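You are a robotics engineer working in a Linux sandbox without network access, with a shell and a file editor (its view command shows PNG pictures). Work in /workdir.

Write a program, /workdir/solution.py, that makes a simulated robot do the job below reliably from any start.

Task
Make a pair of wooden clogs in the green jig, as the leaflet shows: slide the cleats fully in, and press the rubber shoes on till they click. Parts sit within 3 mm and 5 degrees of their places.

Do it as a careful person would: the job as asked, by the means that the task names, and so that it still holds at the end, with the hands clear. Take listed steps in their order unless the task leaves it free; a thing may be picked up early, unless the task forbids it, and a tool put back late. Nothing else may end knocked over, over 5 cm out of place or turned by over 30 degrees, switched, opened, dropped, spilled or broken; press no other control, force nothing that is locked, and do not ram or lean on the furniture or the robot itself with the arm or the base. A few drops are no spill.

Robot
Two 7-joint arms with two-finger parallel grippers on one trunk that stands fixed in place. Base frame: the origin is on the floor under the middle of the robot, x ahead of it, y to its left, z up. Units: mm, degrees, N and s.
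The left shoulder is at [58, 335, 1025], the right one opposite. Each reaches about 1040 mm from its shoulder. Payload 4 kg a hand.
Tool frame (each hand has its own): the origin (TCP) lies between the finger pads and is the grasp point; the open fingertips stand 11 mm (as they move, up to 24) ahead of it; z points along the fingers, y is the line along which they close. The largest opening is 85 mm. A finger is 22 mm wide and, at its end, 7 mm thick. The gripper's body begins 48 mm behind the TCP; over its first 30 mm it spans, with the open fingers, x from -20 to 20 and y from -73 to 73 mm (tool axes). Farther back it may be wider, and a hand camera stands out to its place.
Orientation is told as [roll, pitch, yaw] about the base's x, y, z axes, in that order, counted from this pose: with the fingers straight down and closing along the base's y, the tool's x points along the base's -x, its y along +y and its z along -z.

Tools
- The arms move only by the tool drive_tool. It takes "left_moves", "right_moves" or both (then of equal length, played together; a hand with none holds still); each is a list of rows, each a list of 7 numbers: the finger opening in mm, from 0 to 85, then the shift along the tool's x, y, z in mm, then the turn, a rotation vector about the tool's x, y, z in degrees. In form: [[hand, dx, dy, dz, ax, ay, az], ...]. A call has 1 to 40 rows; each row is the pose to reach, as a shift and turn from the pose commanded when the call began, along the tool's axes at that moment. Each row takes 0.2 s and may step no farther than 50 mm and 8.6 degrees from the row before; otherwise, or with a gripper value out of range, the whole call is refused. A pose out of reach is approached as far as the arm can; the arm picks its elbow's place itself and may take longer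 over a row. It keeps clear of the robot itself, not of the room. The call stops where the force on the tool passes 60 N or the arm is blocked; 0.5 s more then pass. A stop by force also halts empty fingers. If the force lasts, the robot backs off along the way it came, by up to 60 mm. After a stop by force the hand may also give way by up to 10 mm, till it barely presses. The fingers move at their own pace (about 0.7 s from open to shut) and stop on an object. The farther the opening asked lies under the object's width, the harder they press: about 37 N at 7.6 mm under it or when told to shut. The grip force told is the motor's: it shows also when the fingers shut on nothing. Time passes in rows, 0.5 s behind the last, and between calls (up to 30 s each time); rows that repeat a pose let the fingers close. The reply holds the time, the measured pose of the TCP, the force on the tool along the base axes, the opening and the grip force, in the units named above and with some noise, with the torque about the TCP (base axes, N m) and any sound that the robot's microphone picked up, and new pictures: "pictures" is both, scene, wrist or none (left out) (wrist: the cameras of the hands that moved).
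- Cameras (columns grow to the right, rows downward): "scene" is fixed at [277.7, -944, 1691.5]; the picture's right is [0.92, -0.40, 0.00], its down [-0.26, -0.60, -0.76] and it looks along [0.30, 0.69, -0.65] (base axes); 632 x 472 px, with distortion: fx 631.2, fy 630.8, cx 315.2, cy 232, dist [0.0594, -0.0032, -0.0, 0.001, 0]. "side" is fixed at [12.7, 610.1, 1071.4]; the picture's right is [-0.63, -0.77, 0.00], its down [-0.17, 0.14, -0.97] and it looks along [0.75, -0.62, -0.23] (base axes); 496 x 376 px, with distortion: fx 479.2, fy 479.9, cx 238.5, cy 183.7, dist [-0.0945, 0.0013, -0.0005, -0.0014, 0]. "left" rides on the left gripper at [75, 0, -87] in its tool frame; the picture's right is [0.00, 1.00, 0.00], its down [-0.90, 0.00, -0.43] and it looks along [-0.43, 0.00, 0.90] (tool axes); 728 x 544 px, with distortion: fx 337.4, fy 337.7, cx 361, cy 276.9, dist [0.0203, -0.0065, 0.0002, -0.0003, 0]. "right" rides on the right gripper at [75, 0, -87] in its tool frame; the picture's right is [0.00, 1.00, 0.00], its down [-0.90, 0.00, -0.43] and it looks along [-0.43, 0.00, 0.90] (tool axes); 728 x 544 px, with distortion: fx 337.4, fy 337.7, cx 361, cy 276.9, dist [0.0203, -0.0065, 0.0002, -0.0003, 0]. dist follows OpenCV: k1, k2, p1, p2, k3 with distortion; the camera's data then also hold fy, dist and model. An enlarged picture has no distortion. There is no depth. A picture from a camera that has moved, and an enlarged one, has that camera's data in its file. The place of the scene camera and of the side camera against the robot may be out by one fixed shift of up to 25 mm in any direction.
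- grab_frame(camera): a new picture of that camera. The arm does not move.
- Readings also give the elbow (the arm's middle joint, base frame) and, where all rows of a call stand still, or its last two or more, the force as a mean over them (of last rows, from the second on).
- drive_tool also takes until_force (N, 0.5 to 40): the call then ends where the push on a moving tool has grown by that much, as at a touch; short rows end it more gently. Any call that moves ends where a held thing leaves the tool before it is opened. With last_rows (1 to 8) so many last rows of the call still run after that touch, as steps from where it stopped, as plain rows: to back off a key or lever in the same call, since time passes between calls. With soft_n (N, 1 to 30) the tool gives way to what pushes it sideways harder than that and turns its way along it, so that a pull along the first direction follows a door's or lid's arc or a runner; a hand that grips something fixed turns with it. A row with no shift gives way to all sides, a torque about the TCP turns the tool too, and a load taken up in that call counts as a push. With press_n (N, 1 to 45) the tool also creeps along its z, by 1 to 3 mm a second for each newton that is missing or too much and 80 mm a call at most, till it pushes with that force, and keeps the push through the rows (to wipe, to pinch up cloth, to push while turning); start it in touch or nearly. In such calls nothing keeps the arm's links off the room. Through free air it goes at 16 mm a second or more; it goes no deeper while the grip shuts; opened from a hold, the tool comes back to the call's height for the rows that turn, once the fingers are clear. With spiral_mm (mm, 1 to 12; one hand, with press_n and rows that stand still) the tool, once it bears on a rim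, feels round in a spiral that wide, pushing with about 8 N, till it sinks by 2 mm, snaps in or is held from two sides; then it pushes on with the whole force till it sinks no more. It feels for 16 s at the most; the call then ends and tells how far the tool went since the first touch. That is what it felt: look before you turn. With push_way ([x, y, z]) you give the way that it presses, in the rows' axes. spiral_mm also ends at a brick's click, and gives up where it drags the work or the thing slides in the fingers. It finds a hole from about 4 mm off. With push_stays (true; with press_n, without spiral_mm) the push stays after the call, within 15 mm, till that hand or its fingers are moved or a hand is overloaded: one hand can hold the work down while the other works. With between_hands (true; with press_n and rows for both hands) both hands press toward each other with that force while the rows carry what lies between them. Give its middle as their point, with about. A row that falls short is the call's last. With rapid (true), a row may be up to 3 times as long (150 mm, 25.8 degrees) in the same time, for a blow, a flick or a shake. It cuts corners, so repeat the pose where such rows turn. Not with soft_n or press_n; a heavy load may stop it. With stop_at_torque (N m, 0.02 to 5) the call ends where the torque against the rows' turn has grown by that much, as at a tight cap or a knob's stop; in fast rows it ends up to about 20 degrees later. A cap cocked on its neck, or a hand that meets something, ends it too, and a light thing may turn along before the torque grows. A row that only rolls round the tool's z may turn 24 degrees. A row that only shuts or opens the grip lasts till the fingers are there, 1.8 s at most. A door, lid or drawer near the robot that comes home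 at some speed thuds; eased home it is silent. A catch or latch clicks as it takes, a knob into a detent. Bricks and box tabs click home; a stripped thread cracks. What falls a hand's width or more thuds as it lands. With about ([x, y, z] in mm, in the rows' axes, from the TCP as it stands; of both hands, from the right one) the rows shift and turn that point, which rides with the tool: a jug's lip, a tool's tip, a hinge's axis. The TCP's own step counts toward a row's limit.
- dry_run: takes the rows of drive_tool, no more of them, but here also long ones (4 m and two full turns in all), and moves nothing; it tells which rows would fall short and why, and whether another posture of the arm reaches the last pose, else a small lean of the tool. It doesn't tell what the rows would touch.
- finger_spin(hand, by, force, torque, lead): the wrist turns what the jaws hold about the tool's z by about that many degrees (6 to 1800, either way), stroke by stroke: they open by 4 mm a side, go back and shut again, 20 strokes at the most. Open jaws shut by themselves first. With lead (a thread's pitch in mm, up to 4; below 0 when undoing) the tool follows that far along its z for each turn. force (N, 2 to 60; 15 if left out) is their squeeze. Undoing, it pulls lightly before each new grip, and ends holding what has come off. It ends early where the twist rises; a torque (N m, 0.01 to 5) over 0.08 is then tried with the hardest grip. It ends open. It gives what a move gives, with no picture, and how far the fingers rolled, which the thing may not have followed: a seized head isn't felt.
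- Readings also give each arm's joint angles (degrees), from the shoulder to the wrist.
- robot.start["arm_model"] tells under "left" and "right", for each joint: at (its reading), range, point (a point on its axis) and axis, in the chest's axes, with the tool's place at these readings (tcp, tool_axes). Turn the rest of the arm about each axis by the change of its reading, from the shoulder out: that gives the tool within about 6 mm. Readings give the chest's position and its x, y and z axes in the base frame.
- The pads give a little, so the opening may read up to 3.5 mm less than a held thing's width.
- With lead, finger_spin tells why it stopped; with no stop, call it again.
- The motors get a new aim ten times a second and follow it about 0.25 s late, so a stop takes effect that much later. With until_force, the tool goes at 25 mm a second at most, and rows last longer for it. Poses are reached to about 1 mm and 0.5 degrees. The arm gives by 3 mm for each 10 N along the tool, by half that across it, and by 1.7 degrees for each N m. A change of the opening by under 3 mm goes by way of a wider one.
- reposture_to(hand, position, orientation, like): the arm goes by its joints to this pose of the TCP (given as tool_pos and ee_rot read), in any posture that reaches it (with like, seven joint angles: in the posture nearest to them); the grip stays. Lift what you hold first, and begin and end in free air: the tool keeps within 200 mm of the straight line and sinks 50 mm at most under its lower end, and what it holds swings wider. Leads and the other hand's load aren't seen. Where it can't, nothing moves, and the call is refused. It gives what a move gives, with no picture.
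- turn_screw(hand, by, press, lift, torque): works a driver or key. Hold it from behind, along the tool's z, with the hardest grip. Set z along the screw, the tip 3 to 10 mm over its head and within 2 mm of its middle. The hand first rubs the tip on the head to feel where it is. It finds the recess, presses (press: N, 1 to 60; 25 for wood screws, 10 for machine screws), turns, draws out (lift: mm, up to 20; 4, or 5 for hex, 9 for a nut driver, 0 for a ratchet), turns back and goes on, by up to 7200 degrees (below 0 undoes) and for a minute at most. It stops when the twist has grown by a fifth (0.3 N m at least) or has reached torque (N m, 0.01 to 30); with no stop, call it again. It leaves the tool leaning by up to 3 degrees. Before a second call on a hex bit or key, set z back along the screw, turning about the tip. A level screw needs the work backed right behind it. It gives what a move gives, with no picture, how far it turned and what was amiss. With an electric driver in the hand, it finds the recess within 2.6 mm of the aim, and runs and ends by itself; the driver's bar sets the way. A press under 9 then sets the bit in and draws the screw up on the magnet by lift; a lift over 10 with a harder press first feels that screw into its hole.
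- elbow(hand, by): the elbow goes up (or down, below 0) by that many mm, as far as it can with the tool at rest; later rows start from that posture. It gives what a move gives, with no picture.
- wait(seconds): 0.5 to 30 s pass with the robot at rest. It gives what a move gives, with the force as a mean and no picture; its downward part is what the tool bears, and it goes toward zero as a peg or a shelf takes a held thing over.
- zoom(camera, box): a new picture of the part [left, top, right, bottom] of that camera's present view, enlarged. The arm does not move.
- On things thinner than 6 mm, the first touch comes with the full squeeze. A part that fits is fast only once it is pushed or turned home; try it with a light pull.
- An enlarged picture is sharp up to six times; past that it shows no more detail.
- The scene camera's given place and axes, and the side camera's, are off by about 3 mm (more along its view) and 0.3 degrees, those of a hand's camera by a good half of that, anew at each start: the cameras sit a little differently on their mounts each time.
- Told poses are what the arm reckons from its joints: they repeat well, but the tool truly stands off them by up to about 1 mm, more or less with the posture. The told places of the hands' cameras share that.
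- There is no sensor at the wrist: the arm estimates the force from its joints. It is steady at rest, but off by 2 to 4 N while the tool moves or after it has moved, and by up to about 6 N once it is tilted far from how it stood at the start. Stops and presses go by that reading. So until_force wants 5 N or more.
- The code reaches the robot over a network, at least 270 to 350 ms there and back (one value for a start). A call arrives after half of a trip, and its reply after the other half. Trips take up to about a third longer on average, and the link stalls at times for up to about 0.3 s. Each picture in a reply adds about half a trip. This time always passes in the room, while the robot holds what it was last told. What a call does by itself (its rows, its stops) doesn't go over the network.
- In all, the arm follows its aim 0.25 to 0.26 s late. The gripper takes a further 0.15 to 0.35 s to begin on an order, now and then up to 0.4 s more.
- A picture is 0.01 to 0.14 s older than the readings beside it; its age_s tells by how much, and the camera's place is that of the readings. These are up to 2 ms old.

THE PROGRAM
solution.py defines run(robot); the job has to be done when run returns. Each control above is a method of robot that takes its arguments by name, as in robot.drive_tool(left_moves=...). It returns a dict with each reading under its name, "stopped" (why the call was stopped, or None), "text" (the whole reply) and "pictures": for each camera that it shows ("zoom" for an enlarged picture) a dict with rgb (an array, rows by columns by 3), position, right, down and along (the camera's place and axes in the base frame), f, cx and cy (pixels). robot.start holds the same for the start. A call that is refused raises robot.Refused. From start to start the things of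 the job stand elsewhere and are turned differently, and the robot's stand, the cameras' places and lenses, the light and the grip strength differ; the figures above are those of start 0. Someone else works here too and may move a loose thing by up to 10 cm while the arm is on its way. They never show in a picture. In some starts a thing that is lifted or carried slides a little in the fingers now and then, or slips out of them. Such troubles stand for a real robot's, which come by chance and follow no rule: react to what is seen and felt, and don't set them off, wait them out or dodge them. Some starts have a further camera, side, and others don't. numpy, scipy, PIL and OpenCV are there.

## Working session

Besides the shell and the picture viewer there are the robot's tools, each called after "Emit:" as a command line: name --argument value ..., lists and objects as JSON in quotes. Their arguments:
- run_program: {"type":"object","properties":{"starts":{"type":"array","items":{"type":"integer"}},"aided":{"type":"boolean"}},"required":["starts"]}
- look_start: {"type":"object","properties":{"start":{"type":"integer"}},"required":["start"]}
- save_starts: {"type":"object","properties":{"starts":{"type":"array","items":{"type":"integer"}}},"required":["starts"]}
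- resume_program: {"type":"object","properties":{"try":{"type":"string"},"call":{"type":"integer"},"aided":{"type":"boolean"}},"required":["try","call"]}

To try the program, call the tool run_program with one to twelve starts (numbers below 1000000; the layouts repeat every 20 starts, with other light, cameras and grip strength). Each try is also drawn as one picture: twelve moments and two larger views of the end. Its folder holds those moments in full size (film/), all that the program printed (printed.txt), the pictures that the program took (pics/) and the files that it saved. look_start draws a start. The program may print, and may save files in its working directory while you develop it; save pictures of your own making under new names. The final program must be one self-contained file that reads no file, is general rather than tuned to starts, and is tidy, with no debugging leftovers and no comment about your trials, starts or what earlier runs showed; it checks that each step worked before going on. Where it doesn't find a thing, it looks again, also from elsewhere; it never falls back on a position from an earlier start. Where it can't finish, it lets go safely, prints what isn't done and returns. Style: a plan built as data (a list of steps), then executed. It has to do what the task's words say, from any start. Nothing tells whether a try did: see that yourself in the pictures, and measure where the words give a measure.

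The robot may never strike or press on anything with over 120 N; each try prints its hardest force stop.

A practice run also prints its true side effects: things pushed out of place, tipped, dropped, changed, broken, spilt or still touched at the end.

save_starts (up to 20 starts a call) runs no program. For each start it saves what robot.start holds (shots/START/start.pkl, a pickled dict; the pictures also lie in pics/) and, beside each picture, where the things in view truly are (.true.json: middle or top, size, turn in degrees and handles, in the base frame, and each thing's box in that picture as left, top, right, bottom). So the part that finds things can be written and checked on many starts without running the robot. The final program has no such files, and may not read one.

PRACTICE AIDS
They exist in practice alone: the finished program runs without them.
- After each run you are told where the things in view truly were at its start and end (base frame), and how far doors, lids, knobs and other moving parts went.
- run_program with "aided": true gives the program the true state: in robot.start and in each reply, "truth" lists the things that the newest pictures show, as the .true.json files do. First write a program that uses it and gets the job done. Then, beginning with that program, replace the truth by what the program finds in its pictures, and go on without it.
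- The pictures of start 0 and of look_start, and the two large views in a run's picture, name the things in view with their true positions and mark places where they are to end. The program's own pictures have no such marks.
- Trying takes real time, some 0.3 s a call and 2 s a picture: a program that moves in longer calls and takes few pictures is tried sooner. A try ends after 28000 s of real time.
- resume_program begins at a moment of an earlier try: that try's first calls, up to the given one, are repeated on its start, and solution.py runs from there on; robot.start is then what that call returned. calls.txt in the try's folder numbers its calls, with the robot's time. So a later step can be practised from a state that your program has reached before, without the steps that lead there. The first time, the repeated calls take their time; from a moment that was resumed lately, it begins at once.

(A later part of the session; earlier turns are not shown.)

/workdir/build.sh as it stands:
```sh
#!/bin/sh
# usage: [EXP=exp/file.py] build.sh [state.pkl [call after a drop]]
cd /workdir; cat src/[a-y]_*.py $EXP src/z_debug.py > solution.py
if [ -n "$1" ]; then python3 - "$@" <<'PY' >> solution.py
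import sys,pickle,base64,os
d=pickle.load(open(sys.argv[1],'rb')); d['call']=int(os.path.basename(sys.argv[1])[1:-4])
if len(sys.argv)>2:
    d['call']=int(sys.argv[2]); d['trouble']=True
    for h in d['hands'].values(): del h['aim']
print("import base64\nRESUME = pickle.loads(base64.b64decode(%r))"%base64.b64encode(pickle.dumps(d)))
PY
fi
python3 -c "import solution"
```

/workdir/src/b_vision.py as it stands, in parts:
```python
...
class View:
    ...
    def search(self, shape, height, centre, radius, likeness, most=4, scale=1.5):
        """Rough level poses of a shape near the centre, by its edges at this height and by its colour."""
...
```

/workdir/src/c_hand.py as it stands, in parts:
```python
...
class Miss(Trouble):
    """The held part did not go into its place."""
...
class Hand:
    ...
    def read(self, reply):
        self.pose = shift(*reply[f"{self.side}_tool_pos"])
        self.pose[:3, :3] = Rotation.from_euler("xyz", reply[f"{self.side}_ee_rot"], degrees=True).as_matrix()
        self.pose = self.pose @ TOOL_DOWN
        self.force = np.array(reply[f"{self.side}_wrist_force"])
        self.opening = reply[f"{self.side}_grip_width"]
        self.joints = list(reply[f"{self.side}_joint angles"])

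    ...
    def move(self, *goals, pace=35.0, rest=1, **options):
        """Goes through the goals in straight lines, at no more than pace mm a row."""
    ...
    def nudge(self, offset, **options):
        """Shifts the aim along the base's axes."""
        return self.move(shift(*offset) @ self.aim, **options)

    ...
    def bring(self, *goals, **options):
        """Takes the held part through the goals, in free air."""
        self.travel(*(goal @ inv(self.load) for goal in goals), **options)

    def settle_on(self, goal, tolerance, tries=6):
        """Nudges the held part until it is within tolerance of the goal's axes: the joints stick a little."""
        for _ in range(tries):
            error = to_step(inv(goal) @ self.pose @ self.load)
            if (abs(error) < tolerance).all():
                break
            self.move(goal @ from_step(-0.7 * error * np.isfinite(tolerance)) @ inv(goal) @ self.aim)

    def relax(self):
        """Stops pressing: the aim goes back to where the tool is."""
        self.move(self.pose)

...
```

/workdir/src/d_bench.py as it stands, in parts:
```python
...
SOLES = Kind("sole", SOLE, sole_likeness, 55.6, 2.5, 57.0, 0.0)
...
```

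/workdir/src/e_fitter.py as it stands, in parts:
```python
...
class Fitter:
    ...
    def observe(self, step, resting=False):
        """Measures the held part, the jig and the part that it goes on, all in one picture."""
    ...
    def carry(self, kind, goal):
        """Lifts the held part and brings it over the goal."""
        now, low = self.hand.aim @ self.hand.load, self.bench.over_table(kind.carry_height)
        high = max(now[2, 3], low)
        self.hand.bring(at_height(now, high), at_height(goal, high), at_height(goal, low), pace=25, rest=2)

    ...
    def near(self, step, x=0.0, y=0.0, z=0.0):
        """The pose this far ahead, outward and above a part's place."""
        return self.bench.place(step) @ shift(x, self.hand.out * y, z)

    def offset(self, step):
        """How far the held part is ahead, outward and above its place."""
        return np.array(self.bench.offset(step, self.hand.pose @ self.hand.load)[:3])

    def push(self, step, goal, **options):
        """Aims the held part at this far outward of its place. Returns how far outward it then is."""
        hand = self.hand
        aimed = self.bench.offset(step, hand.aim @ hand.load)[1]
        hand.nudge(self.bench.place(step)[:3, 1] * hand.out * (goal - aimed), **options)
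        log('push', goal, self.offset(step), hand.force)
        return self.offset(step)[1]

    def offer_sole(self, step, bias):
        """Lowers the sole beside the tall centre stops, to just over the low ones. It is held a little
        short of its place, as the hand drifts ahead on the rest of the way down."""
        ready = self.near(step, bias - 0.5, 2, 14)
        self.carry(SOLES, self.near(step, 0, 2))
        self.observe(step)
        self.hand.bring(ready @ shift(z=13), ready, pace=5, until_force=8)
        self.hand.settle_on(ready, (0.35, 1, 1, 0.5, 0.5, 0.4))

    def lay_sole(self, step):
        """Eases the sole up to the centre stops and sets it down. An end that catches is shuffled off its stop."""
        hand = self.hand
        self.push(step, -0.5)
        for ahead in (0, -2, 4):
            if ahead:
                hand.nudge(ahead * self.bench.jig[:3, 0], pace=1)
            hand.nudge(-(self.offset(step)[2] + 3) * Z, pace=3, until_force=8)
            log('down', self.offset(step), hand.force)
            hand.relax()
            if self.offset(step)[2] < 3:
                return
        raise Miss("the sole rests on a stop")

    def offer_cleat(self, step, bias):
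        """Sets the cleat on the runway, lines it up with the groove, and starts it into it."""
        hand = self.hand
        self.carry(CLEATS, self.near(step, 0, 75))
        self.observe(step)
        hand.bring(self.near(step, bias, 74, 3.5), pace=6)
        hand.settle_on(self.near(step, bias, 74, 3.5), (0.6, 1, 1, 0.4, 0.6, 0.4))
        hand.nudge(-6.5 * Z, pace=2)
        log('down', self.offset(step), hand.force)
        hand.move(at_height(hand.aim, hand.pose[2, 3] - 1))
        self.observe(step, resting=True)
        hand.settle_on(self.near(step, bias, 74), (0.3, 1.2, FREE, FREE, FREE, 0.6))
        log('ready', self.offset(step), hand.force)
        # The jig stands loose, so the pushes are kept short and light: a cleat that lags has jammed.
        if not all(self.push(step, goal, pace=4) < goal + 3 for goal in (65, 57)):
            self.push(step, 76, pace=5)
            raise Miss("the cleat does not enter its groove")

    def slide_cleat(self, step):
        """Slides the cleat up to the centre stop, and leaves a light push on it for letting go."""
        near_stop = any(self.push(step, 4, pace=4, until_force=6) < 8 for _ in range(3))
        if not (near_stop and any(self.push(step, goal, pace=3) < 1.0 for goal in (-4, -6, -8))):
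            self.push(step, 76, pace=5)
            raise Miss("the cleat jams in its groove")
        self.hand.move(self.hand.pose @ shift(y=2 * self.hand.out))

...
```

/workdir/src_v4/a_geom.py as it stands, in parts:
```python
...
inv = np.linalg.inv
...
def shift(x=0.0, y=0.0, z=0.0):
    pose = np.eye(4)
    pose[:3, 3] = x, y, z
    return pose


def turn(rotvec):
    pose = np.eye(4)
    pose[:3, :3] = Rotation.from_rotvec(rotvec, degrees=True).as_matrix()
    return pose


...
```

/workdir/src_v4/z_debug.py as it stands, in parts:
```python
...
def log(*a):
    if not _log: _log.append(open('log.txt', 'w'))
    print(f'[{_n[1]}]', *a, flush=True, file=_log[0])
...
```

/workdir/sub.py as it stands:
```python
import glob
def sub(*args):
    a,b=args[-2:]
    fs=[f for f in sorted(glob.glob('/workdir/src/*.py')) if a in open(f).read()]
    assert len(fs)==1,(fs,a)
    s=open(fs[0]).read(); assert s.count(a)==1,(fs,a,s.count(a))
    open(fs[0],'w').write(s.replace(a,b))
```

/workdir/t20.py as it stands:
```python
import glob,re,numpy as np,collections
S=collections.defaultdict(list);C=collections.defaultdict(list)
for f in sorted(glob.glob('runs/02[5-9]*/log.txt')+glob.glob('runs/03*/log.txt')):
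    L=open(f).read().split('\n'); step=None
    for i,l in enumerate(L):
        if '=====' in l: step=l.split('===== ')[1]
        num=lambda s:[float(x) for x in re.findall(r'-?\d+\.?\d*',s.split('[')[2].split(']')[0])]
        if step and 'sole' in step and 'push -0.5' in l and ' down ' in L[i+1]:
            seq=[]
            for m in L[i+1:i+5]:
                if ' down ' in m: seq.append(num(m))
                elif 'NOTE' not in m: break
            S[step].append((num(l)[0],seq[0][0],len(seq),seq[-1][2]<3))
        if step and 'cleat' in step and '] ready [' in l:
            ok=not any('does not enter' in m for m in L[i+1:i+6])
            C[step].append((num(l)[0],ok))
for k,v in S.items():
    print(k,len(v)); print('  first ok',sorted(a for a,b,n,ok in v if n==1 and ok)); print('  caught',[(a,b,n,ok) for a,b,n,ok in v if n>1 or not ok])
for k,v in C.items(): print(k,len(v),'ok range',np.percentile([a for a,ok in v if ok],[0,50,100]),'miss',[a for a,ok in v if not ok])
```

Emit:
run_program --starts '[4022,4023,4024,4025,4026,4027,4028,4029,4030,4031,4032,4033]'

```text
start 4022: the program ran to its end; ended at 481 s after 253 calls; force stops 0; side effects: none; picture: runs/037_start4022/film.png
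truly, at the start (base frame, mm): clog sole middle [749.0, 331.0, 757.0], turned -89.0 degrees; dovetailed cleat middle [655.0, 222.0, 765.0], turned -89.0 degrees; dovetailed cleat middle [718.0, 222.0, 765.0], turned -89.0 degrees; clog sole middle [696.0, -352.0, 757.0], turned -88.0 degrees; dovetailed cleat middle [596.0, -248.0, 765.0], turned -88.0 degrees; dovetailed cleat middle [659.0, -245.0, 765.0], turned -88.0 degrees; rubber shoe middle [781.0, 223.0, 755.0], turned -89.0 degrees; rubber shoe middle [844.0, 223.0, 755.0], turned -89.0 degrees; rubber shoe middle [722.0, -243.0, 755.0], turned -88.0 degrees; rubber shoe middle [785.0, -240.0, 755.0], turned -88.0 degrees; parts board middle [694.0, -294.0, 744.0], turned -88.0 degrees; clog jig middle [707.0, -20.0, 763.0], turned -90.0 degrees; parts board middle [749.0, 273.0, 744.0], turned -89.0 degrees
truly, at the end (base frame, mm): clog sole middle [706.0, 27.0, 772.0], turned -90.0 degrees; dovetailed cleat middle [752.0, 27.0, 790.0], turned -90.0 degrees; dovetailed cleat middle [661.0, 27.0, 790.0], turned -90.0 degrees; clog sole middle [707.0, -67.0, 772.0], turned -90.0 degrees; dovetailed cleat middle [753.0, -67.0, 790.0], turned -90.0 degrees; dovetailed cleat middle [661.0, -67.0, 790.0], turned -90.0 degrees; rubber shoe middle [752.0, 27.0, 805.0], turned -90.0 degrees; rubber shoe middle [661.0, 27.0, 805.0], turned -90.0 degrees; rubber shoe middle [661.0, -67.0, 805.0], turned -90.0 degrees; rubber shoe middle [753.0, -67.0, 805.0], turned -90.0 degrees; parts board middle [694.0, -294.0, 744.0], turned -88.0 degrees; parts board middle [749.0, 273.0, 744.0], turned -89.0 degrees; clog jig middle [707.0, -20.0, 763.0], turned -90.0 degrees
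right sole: the sole rests on a stop
right sole: the sole rests on a stop
Both clogs are finished.

start 4023: the program ran to its end; ended at 455 s after 241 calls; force stops 0; side effects: none; picture: runs/037_start4023/film.png
truly, at the start (base frame, mm): clog sole middle [738.0, 300.0, 757.0], turned -92.0 degrees; dovetailed cleat middle [639.0, 196.0, 765.0], turned -92.0 degrees; dovetailed cleat middle [702.0, 194.0, 765.0], turned -92.0 degrees; clog sole middle [721.0, -355.0, 757.0], turned -98.0 degrees; dovetailed cleat middle [642.0, -235.0, 765.0], turned -98.0 degrees; dovetailed cleat middle [705.0, -244.0, 765.0], turned -98.0 degrees; rubber shoe middle [765.0, 191.0, 755.0], turned -92.0 degrees; rubber shoe middle [828.0, 189.0, 755.0], turned -92.0 degrees; rubber shoe middle [767.0, -252.0, 755.0], turned -98.0 degrees; rubber shoe middle [830.0, -261.0, 755.0], turned -98.0 degrees; parts board middle [736.0, 242.0, 744.0], turned -92.0 degrees
truly, at the end (base frame, mm): clog sole middle [707.0, 27.0, 772.0], turned -90.0 degrees; dovetailed cleat middle [753.0, 27.0, 790.0], turned -90.0 degrees; dovetailed cleat middle [662.0, 27.0, 790.0], turned -90.0 degrees; clog sole middle [707.0, -67.0, 772.0], turned -90.0 degrees; dovetailed cleat middle [753.0, -67.0, 790.0], turned -90.0 degrees; dovetailed cleat middle [661.0, -67.0, 790.0], turned -90.0 degrees; rubber shoe middle [753.0, 27.0, 805.0], turned -89.0 degrees; rubber shoe middle [662.0, 27.0, 805.0], turned -90.0 degrees; rubber shoe middle [753.0, -67.0, 805.0], turned -90.0 degrees; rubber shoe middle [661.0, -67.0, 805.0], turned -90.0 degrees; parts board middle [730.0, -298.0, 744.0], turned -98.0 degrees; parts board middle [736.0, 242.0, 744.0], turned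 -92.0 degrees; clog jig middle [707.0, -20.0, 763.0], turned -90.0 degrees
Both clogs are finished.

start 4024: the program ran to its end; ended at 453 s after 242 calls; force stops 0; side effects: none; picture: runs/037_start4024/film.png
truly, at the start (base frame, mm): clog sole middle [703.0, 326.0, 757.0], turned -96.0 degrees; dovetailed cleat middle [598.0, 228.0, 765.0], turned -96.0 degrees; dovetailed cleat middle [661.0, 222.0, 765.0], turned -96.0 degrees; clog sole middle [676.0, -395.0, 757.0], turned -109.0 degrees; dovetailed cleat middle [621.0, -261.0, 765.0], turned -109.0 degrees; dovetailed cleat middle [681.0, -282.0, 765.0], turned -109.0 degrees; rubber shoe middle [724.0, 216.0, 755.0], turned -96.0 degrees; rubber shoe middle [787.0, 210.0, 755.0], turned -96.0 degrees; rubber shoe middle [740.0, -303.0, 755.0], turned -109.0 degrees; rubber shoe middle [800.0, -323.0, 755.0], turned -109.0 degrees; parts board middle [698.0, 269.0, 744.0], turned -96.0 degrees; clog jig middle [707.0, -20.0, 763.0], turned -90.0 degrees
truly, at the end (base frame, mm): clog sole middle [707.0, 27.0, 772.0], turned -90.0 degrees; dovetailed cleat middle [753.0, 27.0, 790.0], turned -90.0 degrees; dovetailed cleat middle [661.0, 27.0, 790.0], turned -89.0 degrees; clog sole middle [708.0, -67.0, 772.0], turned -90.0 degrees; dovetailed cleat middle [662.0, -67.0, 790.0], turned -90.0 degrees; dovetailed cleat middle [754.0, -67.0, 790.0], turned -90.0 degrees; rubber shoe middle [661.0, 27.0, 805.0], turned -89.0 degrees; rubber shoe middle [753.0, 27.0, 805.0], turned -90.0 degrees; rubber shoe middle [754.0, -67.0, 805.0], turned -90.0 degrees; rubber shoe middle [662.0, -67.0, 805.0], turned -90.0 degrees; parts board middle [698.0, 268.0, 744.0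], turned -96.0 degrees; parts board middle [695.0, -340.0, 744.0], turned -109.0 degrees; clog jig middle [707.0, -20.0, 763.0], turned -90.0 degrees
right near cleat: the cleat jams in its groove
Both clogs are finished.

start 4025: the program ran to its end; ended at 454 s after 227 calls; force stops 0; side effects: none; picture: runs/037_start4025/film.png
truly, at the start (base frame, mm): clog sole middle [671.0, 325.0, 757.0], turned -80.0 degrees; dovetailed cleat middle [597.0, 202.0, 765.0], turned -80.0 degrees; dovetailed cleat middle [659.0, 213.0, 765.0], turned -80.0 degrees; clog sole middle [716.0, -357.0, 757.0], turned -82.0 degrees; dovetailed cleat middle [607.0, -263.0, 765.0], turned -82.0 degrees; dovetailed cleat middle [669.0, -254.0, 765.0], turned -82.0 degrees; rubber shoe middle [721.0, 224.0, 755.0], turned -80.0 degrees; rubber shoe middle [783.0, 235.0, 755.0], turned -80.0 degrees; rubber shoe middle [731.0, -245.0, 755.0], turned -82.0 degrees; rubber shoe middle [794.0, -236.0, 755.0], turned -82.0 degrees; parts board middle [681.0, 268.0, 744.0], turned -80.0 degrees; clog jig middle [707.0, -20.0, 763.0], turned -90.0 degrees
truly, at the end (base frame, mm): clog sole middle [707.0, 27.0, 772.0], turned -90.0 degrees; dovetailed cleat middle [661.0, 27.0, 790.0], turned -90.0 degrees; dovetailed cleat middle [753.0, 27.0, 790.0], turned -90.0 degrees; clog sole middle [707.0, -67.0, 772.0], turned -90.0 degrees; dovetailed cleat middle [661.0, -68.0, 790.0], turned -90.0 degrees; dovetailed cleat middle [753.0, -67.0, 790.0], turned -90.0 degrees; rubber shoe middle [661.0, 27.0, 805.0], turned -90.0 degrees; rubber shoe middle [753.0, 27.0, 805.0], turned -90.0 degrees; rubber shoe middle [753.0, -67.0, 805.0], turned -90.0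 degrees; rubber shoe middle [661.0, -68.0, 805.0], turned -90.0 degrees; parts board middle [681.0, 268.0, 744.0], turned -80.0 degrees; parts board middle [708.0, -299.0, 744.0], turned -82.0 degrees; clog jig middle [707.0, -20.0, 763.0], turned -90.0 degrees
Both clogs are finished.

start 4026: the program ran to its end; ended at 480 s after 231 calls; force stops 0; side effects: none; picture: runs/037_start4026/film.png
truly, at the start (base frame, mm): clog sole middle [739.0, 322.0, 757.0], turned -104.0 degrees; dovetailed cleat middle [621.0, 239.0, 765.0], turned -104.0 degrees; dovetailed cleat middle [682.0, 225.0, 765.0], turned -104.0 degrees; clog sole middle [693.0, -384.0, 757.0], turned -102.0 degrees; dovetailed cleat middle [623.0, -258.0, 765.0], turned -102.0 degrees; dovetailed cleat middle [685.0, -272.0, 765.0], turned -102.0 degrees; rubber shoe middle [744.0, 210.0, 755.0], turned -104.0 degrees; rubber shoe middle [805.0, 195.0, 755.0], turned -104.0 degrees; rubber shoe middle [746.0, -285.0, 755.0], turned -102.0 degrees; rubber shoe middle [808.0, -299.0, 755.0], turned -102.0 degrees; parts board middle [725.0, 266.0, 744.0], turned -104.0 degrees
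truly, at the end (base frame, mm): clog sole middle [708.0, 27.0, 772.0], turned -90.0 degrees; dovetailed cleat middle [754.0, 28.0, 790.0], turned -90.0 degrees; dovetailed cleat middle [661.0, 28.0, 790.0], turned -90.0 degrees; clog sole middle [707.0, -67.0, 772.0], turned -90.0 degrees; dovetailed cleat middle [753.0, -67.0, 790.0], turned -90.0 degrees; dovetailed cleat middle [661.0, -67.0, 790.0], turned -90.0 degrees; rubber shoe middle [661.0, 28.0, 805.0], turned -90.0 degrees; rubber shoe middle [754.0, 28.0, 805.0], turned -90.0 degrees; rubber shoe middle [753.0, -67.0, 805.0], turned -90.0 degrees; rubber shoe middle [661.0, -67.0, 805.0], turned -90.0 degrees; parts board middle [705.0, -327.0, 744.0], turned -102.0 degrees; parts board middle [725.0, 266.0, 744.0], turned -104.0 degrees; clog jig middle [707.0, -20.0, 763.0], turned -90.0 degrees
right far shoe: no shoe stands ready on the board
Both clogs are finished.

start 4027: the program ran to its end; ended at 458 s after 223 calls; force stops 0; side effects: none; picture: runs/037_start4027/film.png
truly, at the start (base frame, mm): clog sole middle [673.0, 314.0, 757.0], turned -85.0 degrees; dovetailed cleat middle [588.0, 198.0, 765.0], turned -85.0 degrees; dovetailed cleat middle [651.0, 203.0, 765.0], turned -85.0 degrees; clog sole middle [658.0, -373.0, 757.0], turned -93.0 degrees; dovetailed cleat middle [569.0, -260.0, 765.0], turned -93.0 degrees; dovetailed cleat middle [632.0, -264.0, 765.0], turned -93.0 degrees; rubber shoe middle [713.0, 209.0, 755.0], turned -85.0 degrees; rubber shoe middle [776.0, 215.0, 755.0], turned -85.0 degrees; rubber shoe middle [695.0, -267.0, 755.0], turned -93.0 degrees; rubber shoe middle [758.0, -270.0, 755.0], turned -93.0 degrees; parts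 board middle [662.0, -315.0, 744.0], turned -93.0 degrees; clog jig middle [707.0, -20.0, 763.0], turned -90.0 degrees
truly, at the end (base frame, mm): clog sole middle [708.0, 27.0, 772.0], turned -90.0 degrees; dovetailed cleat middle [662.0, 27.0, 790.0], turned -90.0 degrees; dovetailed cleat middle [754.0, 27.0, 790.0], turned -90.0 degrees; clog sole middle [707.0, -67.0, 772.0], turned -90.0 degrees; dovetailed cleat middle [661.0, -67.0, 790.0], turned -90.0 degrees; dovetailed cleat middle [753.0, -67.0, 790.0], turned -90.0 degrees; rubber shoe middle [662.0, 27.0, 805.0], turned -90.0 degrees; rubber shoe middle [754.0, 27.0, 805.0], turned -90.0 degrees; rubber shoe middle [753.0, -67.0, 805.0], turned -90.0 degrees; rubber shoe middle [661.0, -67.0, 805.0], turned -91.0 degrees; parts board middle [662.0, -315.0, 744.0], turned -93.0 degrees; parts board middle [678.0, 256.0, 744.0], turned -85.0 degrees; clog jig middle [707.0, -20.0, 763.0], turned -90.0 degrees
Both clogs are finished.

start 4028: the program ran to its end; ended at 457 s after 232 calls; force stops 0; side effects: none; picture: runs/037_start4028/film.png
truly, at the start (base frame, mm): clog sole middle [710.0, 326.0, 757.0], turned -89.0 degrees; dovetailed cleat middle [617.0, 217.0, 765.0], turned -89.0 degrees; dovetailed cleat middle [680.0, 218.0, 765.0], turned -89.0 degrees; clog sole middle [688.0, -380.0, 757.0], turned -100.0 degrees; dovetailed cleat middle [613.0, -258.0, 765.0], turned -100.0 degrees; dovetailed cleat middle [675.0, -268.0, 765.0], turned -100.0 degrees; rubber shoe middle [743.0, 219.0, 755.0], turned -89.0 degrees; rubber shoe middle [806.0, 220.0, 755.0], turned -89.0 degrees; rubber shoe middle [737.0, -279.0, 755.0], turned -100.0 degrees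; rubber shoe middle [799.0, -290.0, 755.0], turned -100.0 degrees; parts board middle [711.0, 268.0, 744.0], turned -89.0 degrees; parts board middle [698.0, -323.0, 744.0], turned -100.0 degrees; clog jig middle [707.0, -20.0, 763.0], turned -90.0 degrees
truly, at the end (base frame, mm): clog sole middle [707.0, 27.0, 772.0], turned -90.0 degrees; dovetailed cleat middle [661.0, 27.0, 790.0], turned -90.0 degrees; dovetailed cleat middle [753.0, 27.0, 790.0], turned -90.0 degrees; clog sole middle [707.0, -67.0, 772.0], turned -90.0 degrees; dovetailed cleat middle [753.0, -67.0, 790.0], turned -90.0 degrees; dovetailed cleat middle [661.0, -67.0, 790.0], turned -90.0 degrees; rubber shoe middle [753.0, 27.0, 805.0], turned -90.0 degrees; rubber shoe middle [661.0, 27.0, 805.0], turned -90.0 degrees; rubber shoe middle [661.0, -67.0, 805.0], turned -90.0 degrees; rubber shoe middle [753.0, -67.0, 805.0], turned -90.0 degrees; parts board middle [698.0, -323.0, 744.0], turned -100.0 degrees; parts board middle [711.0, 269.0, 744.0], turned -89.0 degrees; clog jig middle [707.0, -20.0, 763.0], turned -90.0 degrees
right sole: the sole rests on a stop
Both clogs are finished.

start 4029: the program ran to its end; ended at 453 s after 233 calls; force stops 0; side effects: none; picture: runs/037_start4029/film.png
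truly, at the start (base frame, mm): clog sole middle [669.0, 302.0, 757.0], turned -85.0 degrees; dovetailed cleat middle [585.0, 186.0, 765.0], turned -85.0 degrees; dovetailed cleat middle [648.0, 192.0, 765.0], turned -85.0 degrees; clog sole middle [714.0, -343.0, 757.0], turned -96.0 degrees; dovetailed cleat middle [632.0, -225.0, 765.0], turned -96.0 degrees; dovetailed cleat middle [695.0, -232.0, 765.0], turned -96.0 degrees; rubber shoe middle [710.0, 198.0, 755.0], turned -85.0 degrees; rubber shoe middle [773.0, 204.0, 755.0], turned -85.0 degrees; rubber shoe middle [757.0, -239.0, 755.0], turned -96.0 degrees; rubber shoe middle [820.0, -246.0, 755.0], turned -96.0 degrees; parts board middle [675.0, 245.0, 744.0], turned -85.0 degrees; clog jig middle [707.0, -20.0, 763.0], turned -90.0 degrees
truly, at the end (base frame, mm): clog sole middle [707.0, 27.0, 772.0], turned -90.0 degrees; dovetailed cleat middle [661.0, 27.0, 790.0], turned -90.0 degrees; dovetailed cleat middle [753.0, 27.0, 790.0], turned -90.0 degrees; clog sole middle [707.0, -67.0, 772.0], turned -90.0 degrees; dovetailed cleat middle [753.0, -67.0, 790.0], turned -90.0 degrees; dovetailed cleat middle [661.0, -67.0, 790.0], turned -90.0 degrees; rubber shoe middle [661.0, 27.0, 805.0], turned -90.0 degrees; rubber shoe middle [753.0, 27.0, 805.0], turned -90.0 degrees; rubber shoe middle [753.0, -67.0, 805.0], turned -90.0 degrees; rubber shoe middle [661.0, -67.0, 805.0], turned -90.0 degrees; parts board middle [675.0, 245.0, 744.0], turned -85.0 degrees; parts board middle [721.0, -285.0, 744.0], turned -96.0 degrees; clog jig middle [707.0, -20.0, 763.0], turned -90.0 degrees
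right sole: the sole rests on a stop
Both clogs are finished.

start 4030: the program ran to its end; ended at 497 s after 238 calls; force stops 0; side effects: none; picture: runs/037_start4030/film.png
truly, at the start (base frame, mm): clog sole middle [723.0, 337.0, 757.0], turned -85.0 degrees; dovetailed cleat middle [638.0, 222.0, 765.0], turned -85.0 degrees; dovetailed cleat middle [700.0, 227.0, 765.0], turned -85.0 degrees; clog sole middle [702.0, -398.0, 757.0], turned -86.0 degrees; dovetailed cleat middle [599.0, -297.0, 765.0], turned -86.0 degrees; dovetailed cleat middle [662.0, -292.0, 765.0], turned -86.0 degrees; rubber shoe middle [763.0, 232.0, 755.0], turned -85.0 degrees; rubber shoe middle [826.0, 237.0, 755.0], turned -85.0 degrees; rubber shoe middle [725.0, -287.0, 755.0], turned -86.0 degrees; rubber shoe middle [788.0, -283.0, 755.0], turned -86.0 degrees; parts board middle [728.0, 279.0, 744.0], turned -85.0 degrees; clog jig middle [707.0, -20.0, 763.0], turned -90.0 degrees
truly, at the end (base frame, mm): clog sole middle [707.0, 27.0, 772.0], turned -90.0 degrees; dovetailed cleat middle [753.0, 27.0, 790.0], turned -90.0 degrees; dovetailed cleat middle [661.0, 28.0, 790.0], turned -90.0 degrees; clog sole middle [707.0, -67.0, 772.0], turned -90.0 degrees; dovetailed cleat middle [661.0, -67.0, 790.0], turned -90.0 degrees; dovetailed cleat middle [753.0, -67.0, 790.0], turned -90.0 degrees; rubber shoe middle [661.0, 28.0, 805.0], turned -90.0 degrees; rubber shoe middle [753.0, 27.0, 805.0], turned -90.0 degrees; rubber shoe middle [753.0, -67.0, 805.0], turned -90.0 degrees; rubber shoe middle [661.0, -67.0, 805.0], turned -90.0 degrees; parts board middle [699.0, -338.0, 744.0], turned -86.0 degrees; parts board middle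 [728.0, 279.0, 744.0], turned -85.0 degrees; clog jig middle [707.0, -20.0, 763.0], turned -90.0 degrees
right far shoe: the fingers missed the shoe
Both clogs are finished.

start 4031: the program ran to its end; ended at 555 s after 263 calls; force stops 0; side effects: none; picture: runs/037_start4031/film.png
truly, at the start (base frame, mm): clog sole middle [687.0, 300.0, 757.0], turned -93.0 degrees; dovetailed cleat middle [586.0, 198.0, 765.0], turned -93.0 degrees; dovetailed cleat middle [649.0, 194.0, 765.0], turned -93.0 degrees; clog sole middle [736.0, -356.0, 757.0], turned -89.0 degrees; dovetailed cleat middle [639.0, -249.0, 765.0], turned -89.0 degrees; dovetailed cleat middle [702.0, -248.0, 765.0], turned -89.0 degrees; rubber shoe middle [712.0, 191.0, 755.0], turned -93.0 degrees; rubber shoe middle [774.0, 187.0, 755.0], turned -93.0 degrees; rubber shoe middle [765.0, -247.0, 755.0], turned -89.0 degrees; rubber shoe middle [828.0, -246.0, 755.0], turned -89.0 degrees; parts board middle [684.0, 242.0, 744.0], turned -93.0 degrees; parts board middle [735.0, -298.0, 744.0], turned -89.0 degrees; clog jig middle [707.0, -20.0, 763.0], turned -90.0 degrees
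truly, at the end (base frame, mm): clog sole middle [708.0, 27.0, 772.0], turned -90.0 degrees; dovetailed cleat middle [753.0, 27.0, 790.0], turned -90.0 degrees; dovetailed cleat middle [662.0, 27.0, 790.0], turned -90.0 degrees; clog sole middle [707.0, -67.0, 772.0], turned -90.0 degrees; dovetailed cleat middle [754.0, -67.0, 790.0], turned -90.0 degrees; dovetailed cleat middle [662.0, -67.0, 790.0], turned -90.0 degrees; rubber shoe middle [753.0, 27.0, 805.0], turned -90.0 degrees; rubber shoe middle [662.0, 27.0, 805.0], turned -90.0 degrees; rubber shoe middle [662.0, -67.0, 805.0], turned -90.0 degrees; rubber shoe middle [754.0, -67.0, 805.0], turned -90.0 degrees; parts board middle [684.0, 242.0, 744.0], turned -93.0 degrees; parts board middle [735.0, -298.0, 744.0], turned -89.0 degrees; clog jig middle [707.0, -20.0, 763.0], turned -90.0 degrees
right sole: the sole rests on a stop
right near cleat: the part slipped out of the fingers
Both clogs are finished.

start 4032: the program ran to its end; ended at 473 s after 251 calls; force stops 0; side effects: none; picture: runs/037_start4032/film.png
truly, at the start (base frame, mm): clog sole middle [686.0, 299.0, 757.0], turned -90.0 degrees; dovetailed cleat middle [592.0, 190.0, 765.0], turned -90.0 degrees; dovetailed cleat middle [655.0, 191.0, 765.0], turned -90.0 degrees; clog sole middle [733.0, -362.0, 757.0], turned -78.0 degrees; dovetailed cleat middle [618.0, -276.0, 765.0], turned -78.0 degrees; dovetailed cleat middle [680.0, -263.0, 765.0], turned -78.0 degrees; rubber shoe middle [718.0, 191.0, 755.0], turned -90.0 degrees; rubber shoe middle [781.0, 192.0, 755.0], turned -90.0 degrees; rubber shoe middle [742.0, -250.0, 755.0], turned -78.0 degrees; rubber shoe middle [803.0, -238.0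, 755.0], turned -78.0 degrees; parts board middle [721.0, -306.0, 744.0], turned -78.0 degrees; clog jig middle [707.0, -20.0, 763.0], turned -90.0 degrees; parts board middle [687.0, 241.0, 744.0], turned -90.0 degrees
truly, at the end (base frame, mm): clog sole middle [707.0, 27.0, 772.0], turned -90.0 degrees; dovetailed cleat middle [753.0, 27.0, 790.0], turned -90.0 degrees; dovetailed cleat middle [661.0, 27.0, 790.0], turned -90.0 degrees; clog sole middle [708.0, -67.0, 772.0], turned -90.0 degrees; dovetailed cleat middle [754.0, -67.0, 790.0], turned -90.0 degrees; dovetailed cleat middle [662.0, -67.0, 790.0], turned -90.0 degrees; rubber shoe middle [753.0, 27.0, 805.0], turned -90.0 degrees; rubber shoe middle [661.0, 27.0, 805.0], turned -90.0 degrees; rubber shoe middle [754.0, -67.0, 805.0], turned -90.0 degrees; rubber shoe middle [662.0, -67.0, 805.0], turned -90.0 degrees; parts board middle [687.0, 241.0, 744.0], turned -90.0 degrees; parts board middle [721.0, -306.0, 744.0], turned -78.0 degrees; clog jig middle [707.0, -20.0, 763.0], turned -90.0 degrees
left far cleat: the cleat jams in its groove
left far cleat: the cleat jams in its groove
Both clogs are finished.

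start 4033: the program ran to its end; ended at 439 s after 213 calls; force stops 0; side effects: none; picture: runs/037_start4033/film.png
truly, at the start (base frame, mm): clog sole middle [676.0, 316.0, 757.0], turned -85.0 degrees; dovetailed cleat middle [590.0, 200.0, 765.0], turned -85.0 degrees; dovetailed cleat middle [653.0, 205.0, 765.0], turned -85.0 degrees; clog sole middle [666.0, -357.0, 757.0], turned -98.0 degrees; dovetailed cleat middle [588.0, -236.0, 765.0], turned -98.0 degrees; dovetailed cleat middle [650.0, -246.0, 765.0], turned -98.0 degrees; rubber shoe middle [716.0, 210.0, 755.0], turned -85.0 degrees; rubber shoe middle [779.0, 215.0, 755.0], turned -85.0 degrees; rubber shoe middle [713.0, -255.0, 755.0], turned -98.0 degrees; rubber shoe middle [775.0, -264.0, 755.0], turned -98.0 degrees; parts board middle [681.0, 258.0, 744.0], turned -85.0 degrees; clog jig middle [707.0, -20.0, 763.0], turned -90.0 degrees; parts board middle [675.0, -300.0, 744.0], turned -98.0 degrees
truly, at the end (base frame, mm): clog sole middle [707.0, 27.0, 772.0], turned -90.0 degrees; dovetailed cleat middle [661.0, 27.0, 790.0], turned -90.0 degrees; dovetailed cleat middle [753.0, 27.0, 790.0], turned -90.0 degrees; clog sole middle [707.0, -67.0, 772.0], turned -90.0 degrees; dovetailed cleat middle [661.0, -67.0, 790.0], turned -90.0 degrees; dovetailed cleat middle [753.0, -68.0, 790.0], turned -90.0 degrees; rubber shoe middle [661.0, 27.0, 805.0], turned -90.0 degrees; rubber shoe middle [753.0, 27.0, 805.0], turned -90.0 degrees; rubber shoe middle [661.0, -67.0, 805.0], turned -90.0 degrees; rubber shoe middle [753.0, -68.0, 805.0], turned -90.0 degrees; parts board middle [675.0, -300.0, 744.0], turned -98.0 degrees; parts board middle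 [681.0, 258.0, 744.0], turned -85.0 degrees; clog jig middle [707.0, -20.0, 763.0], turned -90.0 degrees
Both clogs are finished.
```

```bash
cd /workdir; sed -i "s#glob.glob('runs/02\[5-9\]\*/log.txt')+glob.glob('runs/03\*/log.txt')#glob.glob('runs/'+__import__('sys').argv[1]+'*/log.txt')#" t20.py; python3 t20.py 037 | head -6; for s in 4022 4028; do echo == $s; sed -n '/= right sole/,/= left sole/p' runs/037_start$s/log.txt | grep -v -E "lying|detect" | cut -c1-120; done;  for s in 4024 4032; do echo == $s; grep -B9 -A1 "jams" runs/037_start$s/log.txt | grep -E "push|ready|TROUBLE" | cut -c1-130; done
```

```text
right sole 17
  first ok [-0.68, -0.44, -0.17, -0.11, -0.06, 0.08, 0.14, 0.16, 0.28, 0.43, 0.82]
  caught [(0.82, 1.88, 3, False), (0.73, 1.53, 3, False), (-1.29, -0.58, 2, True), (-1.5, -0.81, 3, True), (1.0, 1.78, 3, False), (0.14, 1.7, 3, False)]
left sole 12
  first ok [-0.82, -0.49, -0.33, -0.3, -0.3, -0.26, -0.02, 0.08]
  caught [(-0.35, -0.95, 3, True), (-0.52, -0.01, 3, True), (-0.74, 0.32, 2, True), (-1.11, -0.3, 3, True)]
== 4022
[14] ===== right sole
[21] take 55.9 55.6 [ 0.41 -0.29 -0.14  0.09  0.2   0.03] lean 15
[23]   in hand [-0.11  0.    0.15  0.09  0.   -0.13] 0.92 164
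[23]   jig [707.03 -19.13 739.04   0.26  -0.04  -0.07] 0.9 171
[25] push -0.5 [ 0.82 -0.41 13.91] [-1.4 -1.4 -2.8]
[26] down [ 1.88 -0.44  6.73] [-1.1 -2.2 -2.6]
[29] down [ 1.01 -0.36  4.85] [-1.9 -1.5 -1.4]
[32] down [6.15 0.63 5.16] [-0.5  0.3 -1.7]
[33] TROUBLE the sole rests on a stop
[35]   in hand [-0.25  0.01 -0.96  0.04 -0.01  0.02] 0.64 164
[35]   turned? [ 0.18  0.05  0.07  0.02 -1.51 -0.  ] 0.91 164
[35]   jig [707.05 -19.01 739.32   0.24  -0.04  -0.09] 0.95 169
[38] push -0.5 [ 0.73  0.25 13.29] [-0.2  0.5 -1. ]
[39] down [1.53 0.21 4.72] [-0.5  0.1  1.4]
[42] down [1.53 0.6  4.66] [0.3 0.8 0.6]
[45] down [7.89 0.54 4.42] [-1.2  2.5  0.1]
[46] TROUBLE the sole rests on a stop
[48]   in hand [-0.02 -0.03  0.33 -0.06 -0.   -0.02] 0.91 164
[48]   jig [707.01 -18.87 739.23   0.24  -0.06  -0.06] 0.92 167
[55] push -0.5 [-1.29 -0.28 14.28] [-0.5  0.4 -1.9]
[56] down [-0.58  0.08  4.78] [-1.   0.8 -0.1]
[59] down [-0.23 -0.14  0.43] [-1.2  0.   5.1]
[63]   jig [706.86 -19.11 739.35   0.3    0.06  -0.07] 0.81 253
[63]   measure sole [  0.69 -46.95  24.7   -0.06  -0.12  -0.06] 0.99 205
[63] ACCEPT? [ 0.69 -0.65  0.7   0.15] 1.4
[64] ===== left sole
== 4028
[14] ===== right sole
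[21] take 56.2 55.6 [ 0.    0.04 -0.09 -0.14 -0.    0.14] lean 15
[23]   in hand [ 0.11  0.06 -0.33 -0.04  0.03  0.1 ] 0.9 164
[23]   jig [706.26 -19.97 737.44   0.14   0.12  -0.01] 0.93 188
[28] push -0.5 [-1.5  -0.25 13.68] [-0.3 -0.5  0.4]
[29] down [-0.81 -0.34  4.76] [0.3 0.9 1.4]
[32] down [-2.05 -0.39  4.75] [ 1.3  0.5 -1.7]
[35] down [ 1.01 -0.38  2.95] [-1.7  0.2 -0.6]
[36] TROUBLE the sole rests on a stop
[38]   in hand [-0.01 -0.08 -0.45 -0.03  0.01 -0.09] 0.7 164
[38]   jig [706.   -19.65 737.66   0.18   0.22  -0.07] 0.75 191
[41] push -0.5 [ 0.82 -0.09 14.12] [-0.3 -2.   0.8]
[42] down [ 0.98 -0.05  0.46] [-2.4 -1.3  6. ]
[46]   jig [706.2  -20.05 737.61   0.13   0.16  -0.05] 0.86 259
[46]   measure sole [  0.33 -46.99  24.87  -0.03   0.07   0.02] 1.0 205
[46] ACCEPT? [ 0.33 -0.61  0.87  0.08] 1.4
[47] ===== left sole
== 4024
[115] ready [-0.03 73.93 -0.13] [-0.5 -0.6  4. ]
[116] push 65 [ 0.45 67.45 -0.13] [-1.7 -4.7  3.2]
[117] push 57 [ 0.16 55.51 -0.11] [-0.9 -0.8  1.7]
[118] push 4 [ 0.01 45.25  0.28] [-0.7 -1.8 -0.5]
[119] push 4 [ 0.24 44.14  0.19] [-1.1  0.7 -0.9]
[120] push 4 [ 0.42 38.24  0.19] [-2.1 -0.8 -0.8]
[121] push 76 [ 1.46 76.89  0.18] [ 0.2 -0.1  1.9]
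[121] TROUBLE the cleat jams in its groove
== 4032
[97] ready [-0.03 73.92 -0.05] [-0.1 -0.2  1.7]
[98] push 65 [ 0.43 67.05  0.36] [1.2 3.  3.2]
[99] push 57 [ 0.25 58.05 -0.23] [1.5 1.8 2.8]
[100] push 4 [-0.04 12.57  0.19] [ 1.2  1.7 -1.5]
[101] push 4 [-0.08 12.06  0.28] [ 1.8  1.2 -0.3]
[102] push 4 [-0.08 11.52  0.48] [-0.3  1.5 -0.4]
[103] push 76 [ 0.17 76.23  0.34] [ 0.8  0.7 -0.8]
[103] TROUBLE the cleat jams in its groove
[111] ready [ 0.7  74.67 -0.03] [0.3 0.5 0.3]
[112] push 65 [ 0.8  66.8  -0.02] [0.5 3.4 1.9]
[113] push 57 [ 0.46 57.11 -0.12] [1.7 0.8 1.9]
[114] push 4 [-0.25 20.94 -0.02] [ 0.4 -0.7 -1. ]
[115] push 4 [-0.15 20.36 -0.32] [ 0.3 -1.3  0.3]
[116] push 4 [ 0.04 14.42 -0.01] [-1.  0.  0.]
[117] push 76 [ 0.7  76.86 -0.23] [1.6 0.2 1.6]
[117] TROUBLE the cleat jams in its groove
```

```bash
cd /workdir && python3 - <<'E'
from sub import sub
import re
s=open('src/e_fitter.py').read()
a=s.index('    def offer_sole'); b=s.index('    def offer_cleat')
s=s[:a]+'''    def offer_sole(self, step, bias):
        """Lowers the sole with its near end dipped, and eases it up to the centre stops and to that end's stop."""
        hand = self.hand
        self.carry(SOLES, self.near(step, 0, 2))
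        self.observe(step)
        dipped = self.near(step, 2.5 + bias, 2, 15) @ turn(-3 * Y)
        hand.bring(shift(z=13) @ dipped, dipped, pace=5, until_force=8)
        hand.settle_on(dipped, (1, 1, 1, 0.5, 0.5, 0.4))
        self.push(step, -1.5)
        hand.nudge(-8 * Z, pace=3)
        log('dipped', self.offset(step), hand.force)
        hand.nudge(-5.5 * self.bench.jig[:3, 0], pace=2)
        log('drawn', self.offset(step), hand.force)

    def lay_sole(self, step):
        """Levels the sole and sets it down, still bearing lightly on those stops."""
        hand = self.hand
        hand.move(*(self.near(step, -2.5, -1.5, z) @ inv(hand.load) for z in (3, -3)), pace=2, until_force=12)
        log('down', self.offset(step), hand.force)
        hand.relax()
        if self.offset(step)[2] > 3:
            raise Miss("the sole rests on a stop")

'''+s[b:]
open('src/e_fitter.py','w').write(s)
sub('''        # The jig stands loose, so the pushes are kept short and light: a cleat that lags has jammed.
        if not all(self.push(step, goal, pace=4) < goal + 3 for goal in (65, 57)):
''','''        if not self.slides_freely(step, (65, 57)):
''')
sub('''        near_stop = any(self.push(step, 4, pace=4, until_force=6) < 8 for _ in range(3))
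''','''        reached = self.push(step, 4, pace=4, until_force=6)
        near_stop = self.slides_freely(step, np.arange(reached - 8, 0, -8))
''')
sub('''    def offer_sole(self, step, bias):''','''    def slides_freely(self, step, goals):
        """Pushes the held part on in short steps, as the jig stands loose. A part that lags has jammed."""
        return all(self.push(step, goal, pace=4) < goal + 4 for goal in goals)

    def offer_sole(self, step, bias):''')
E
./build.sh; python3 - <<'E'
import glob,re
# lag after the entry pushes, and whether the following slide went through
for f in sorted(glob.glob('/workdir/runs/03[67]*/log.txt')):
    L=open(f).read().split('\n')
    for i,l in enumerate(L):
        m=re.search(r'push (65|57) \[\s*\S+\s+(\S+)',l)
        if m and float(m[2])-int(m[1])>2.5: print(f[14:27],l,'|',L[i+1][:60])
E
```

```text
036_start3012 [116] push 65 [ 1.21 69.83  0.14] [-1.5 -6.4  3.4] | [117] push 76 [ 0.77 74.33  0.25] [0.1 1.8 3. ]
036_start3014 [161] push 65 [ 0.59 68.05  0.1 ] [-1.6 -2.8  4.2] | [162] push 76 [-0.03 73.87 -0.09] [-0.4  1.9  4.4]
036_start3014 [170] push 65 [ 0.58 67.53  0.02] [-2.1 -1.5  4.1] | [171] push 57 [-0.4  56.21 -0.09] [0.5 0.  3.7]
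036_start3015 [119] push 65 [ 0.44 67.66  0.21] [ 1.7 -3.3  3.7] | [120] push 57 [-0.04 55.35  0.43] [-0.6 -0.6  4.9]
036_start3015 [148] push 65 [ 0.52 68.06  0.09] [-1.  -4.4  3.1] | [149] push 76 [ 0.62 75.14 -0.01] [-0.4  1.9  3.7]
```

```bash
cd /workdir && sed -i 's/pace=4) < goal + 4 for goal in goals/pace=4) < goal + 3.5 for goal in goals/' src/e_fitter.py && ./build.sh
```

```text
(no output)
```

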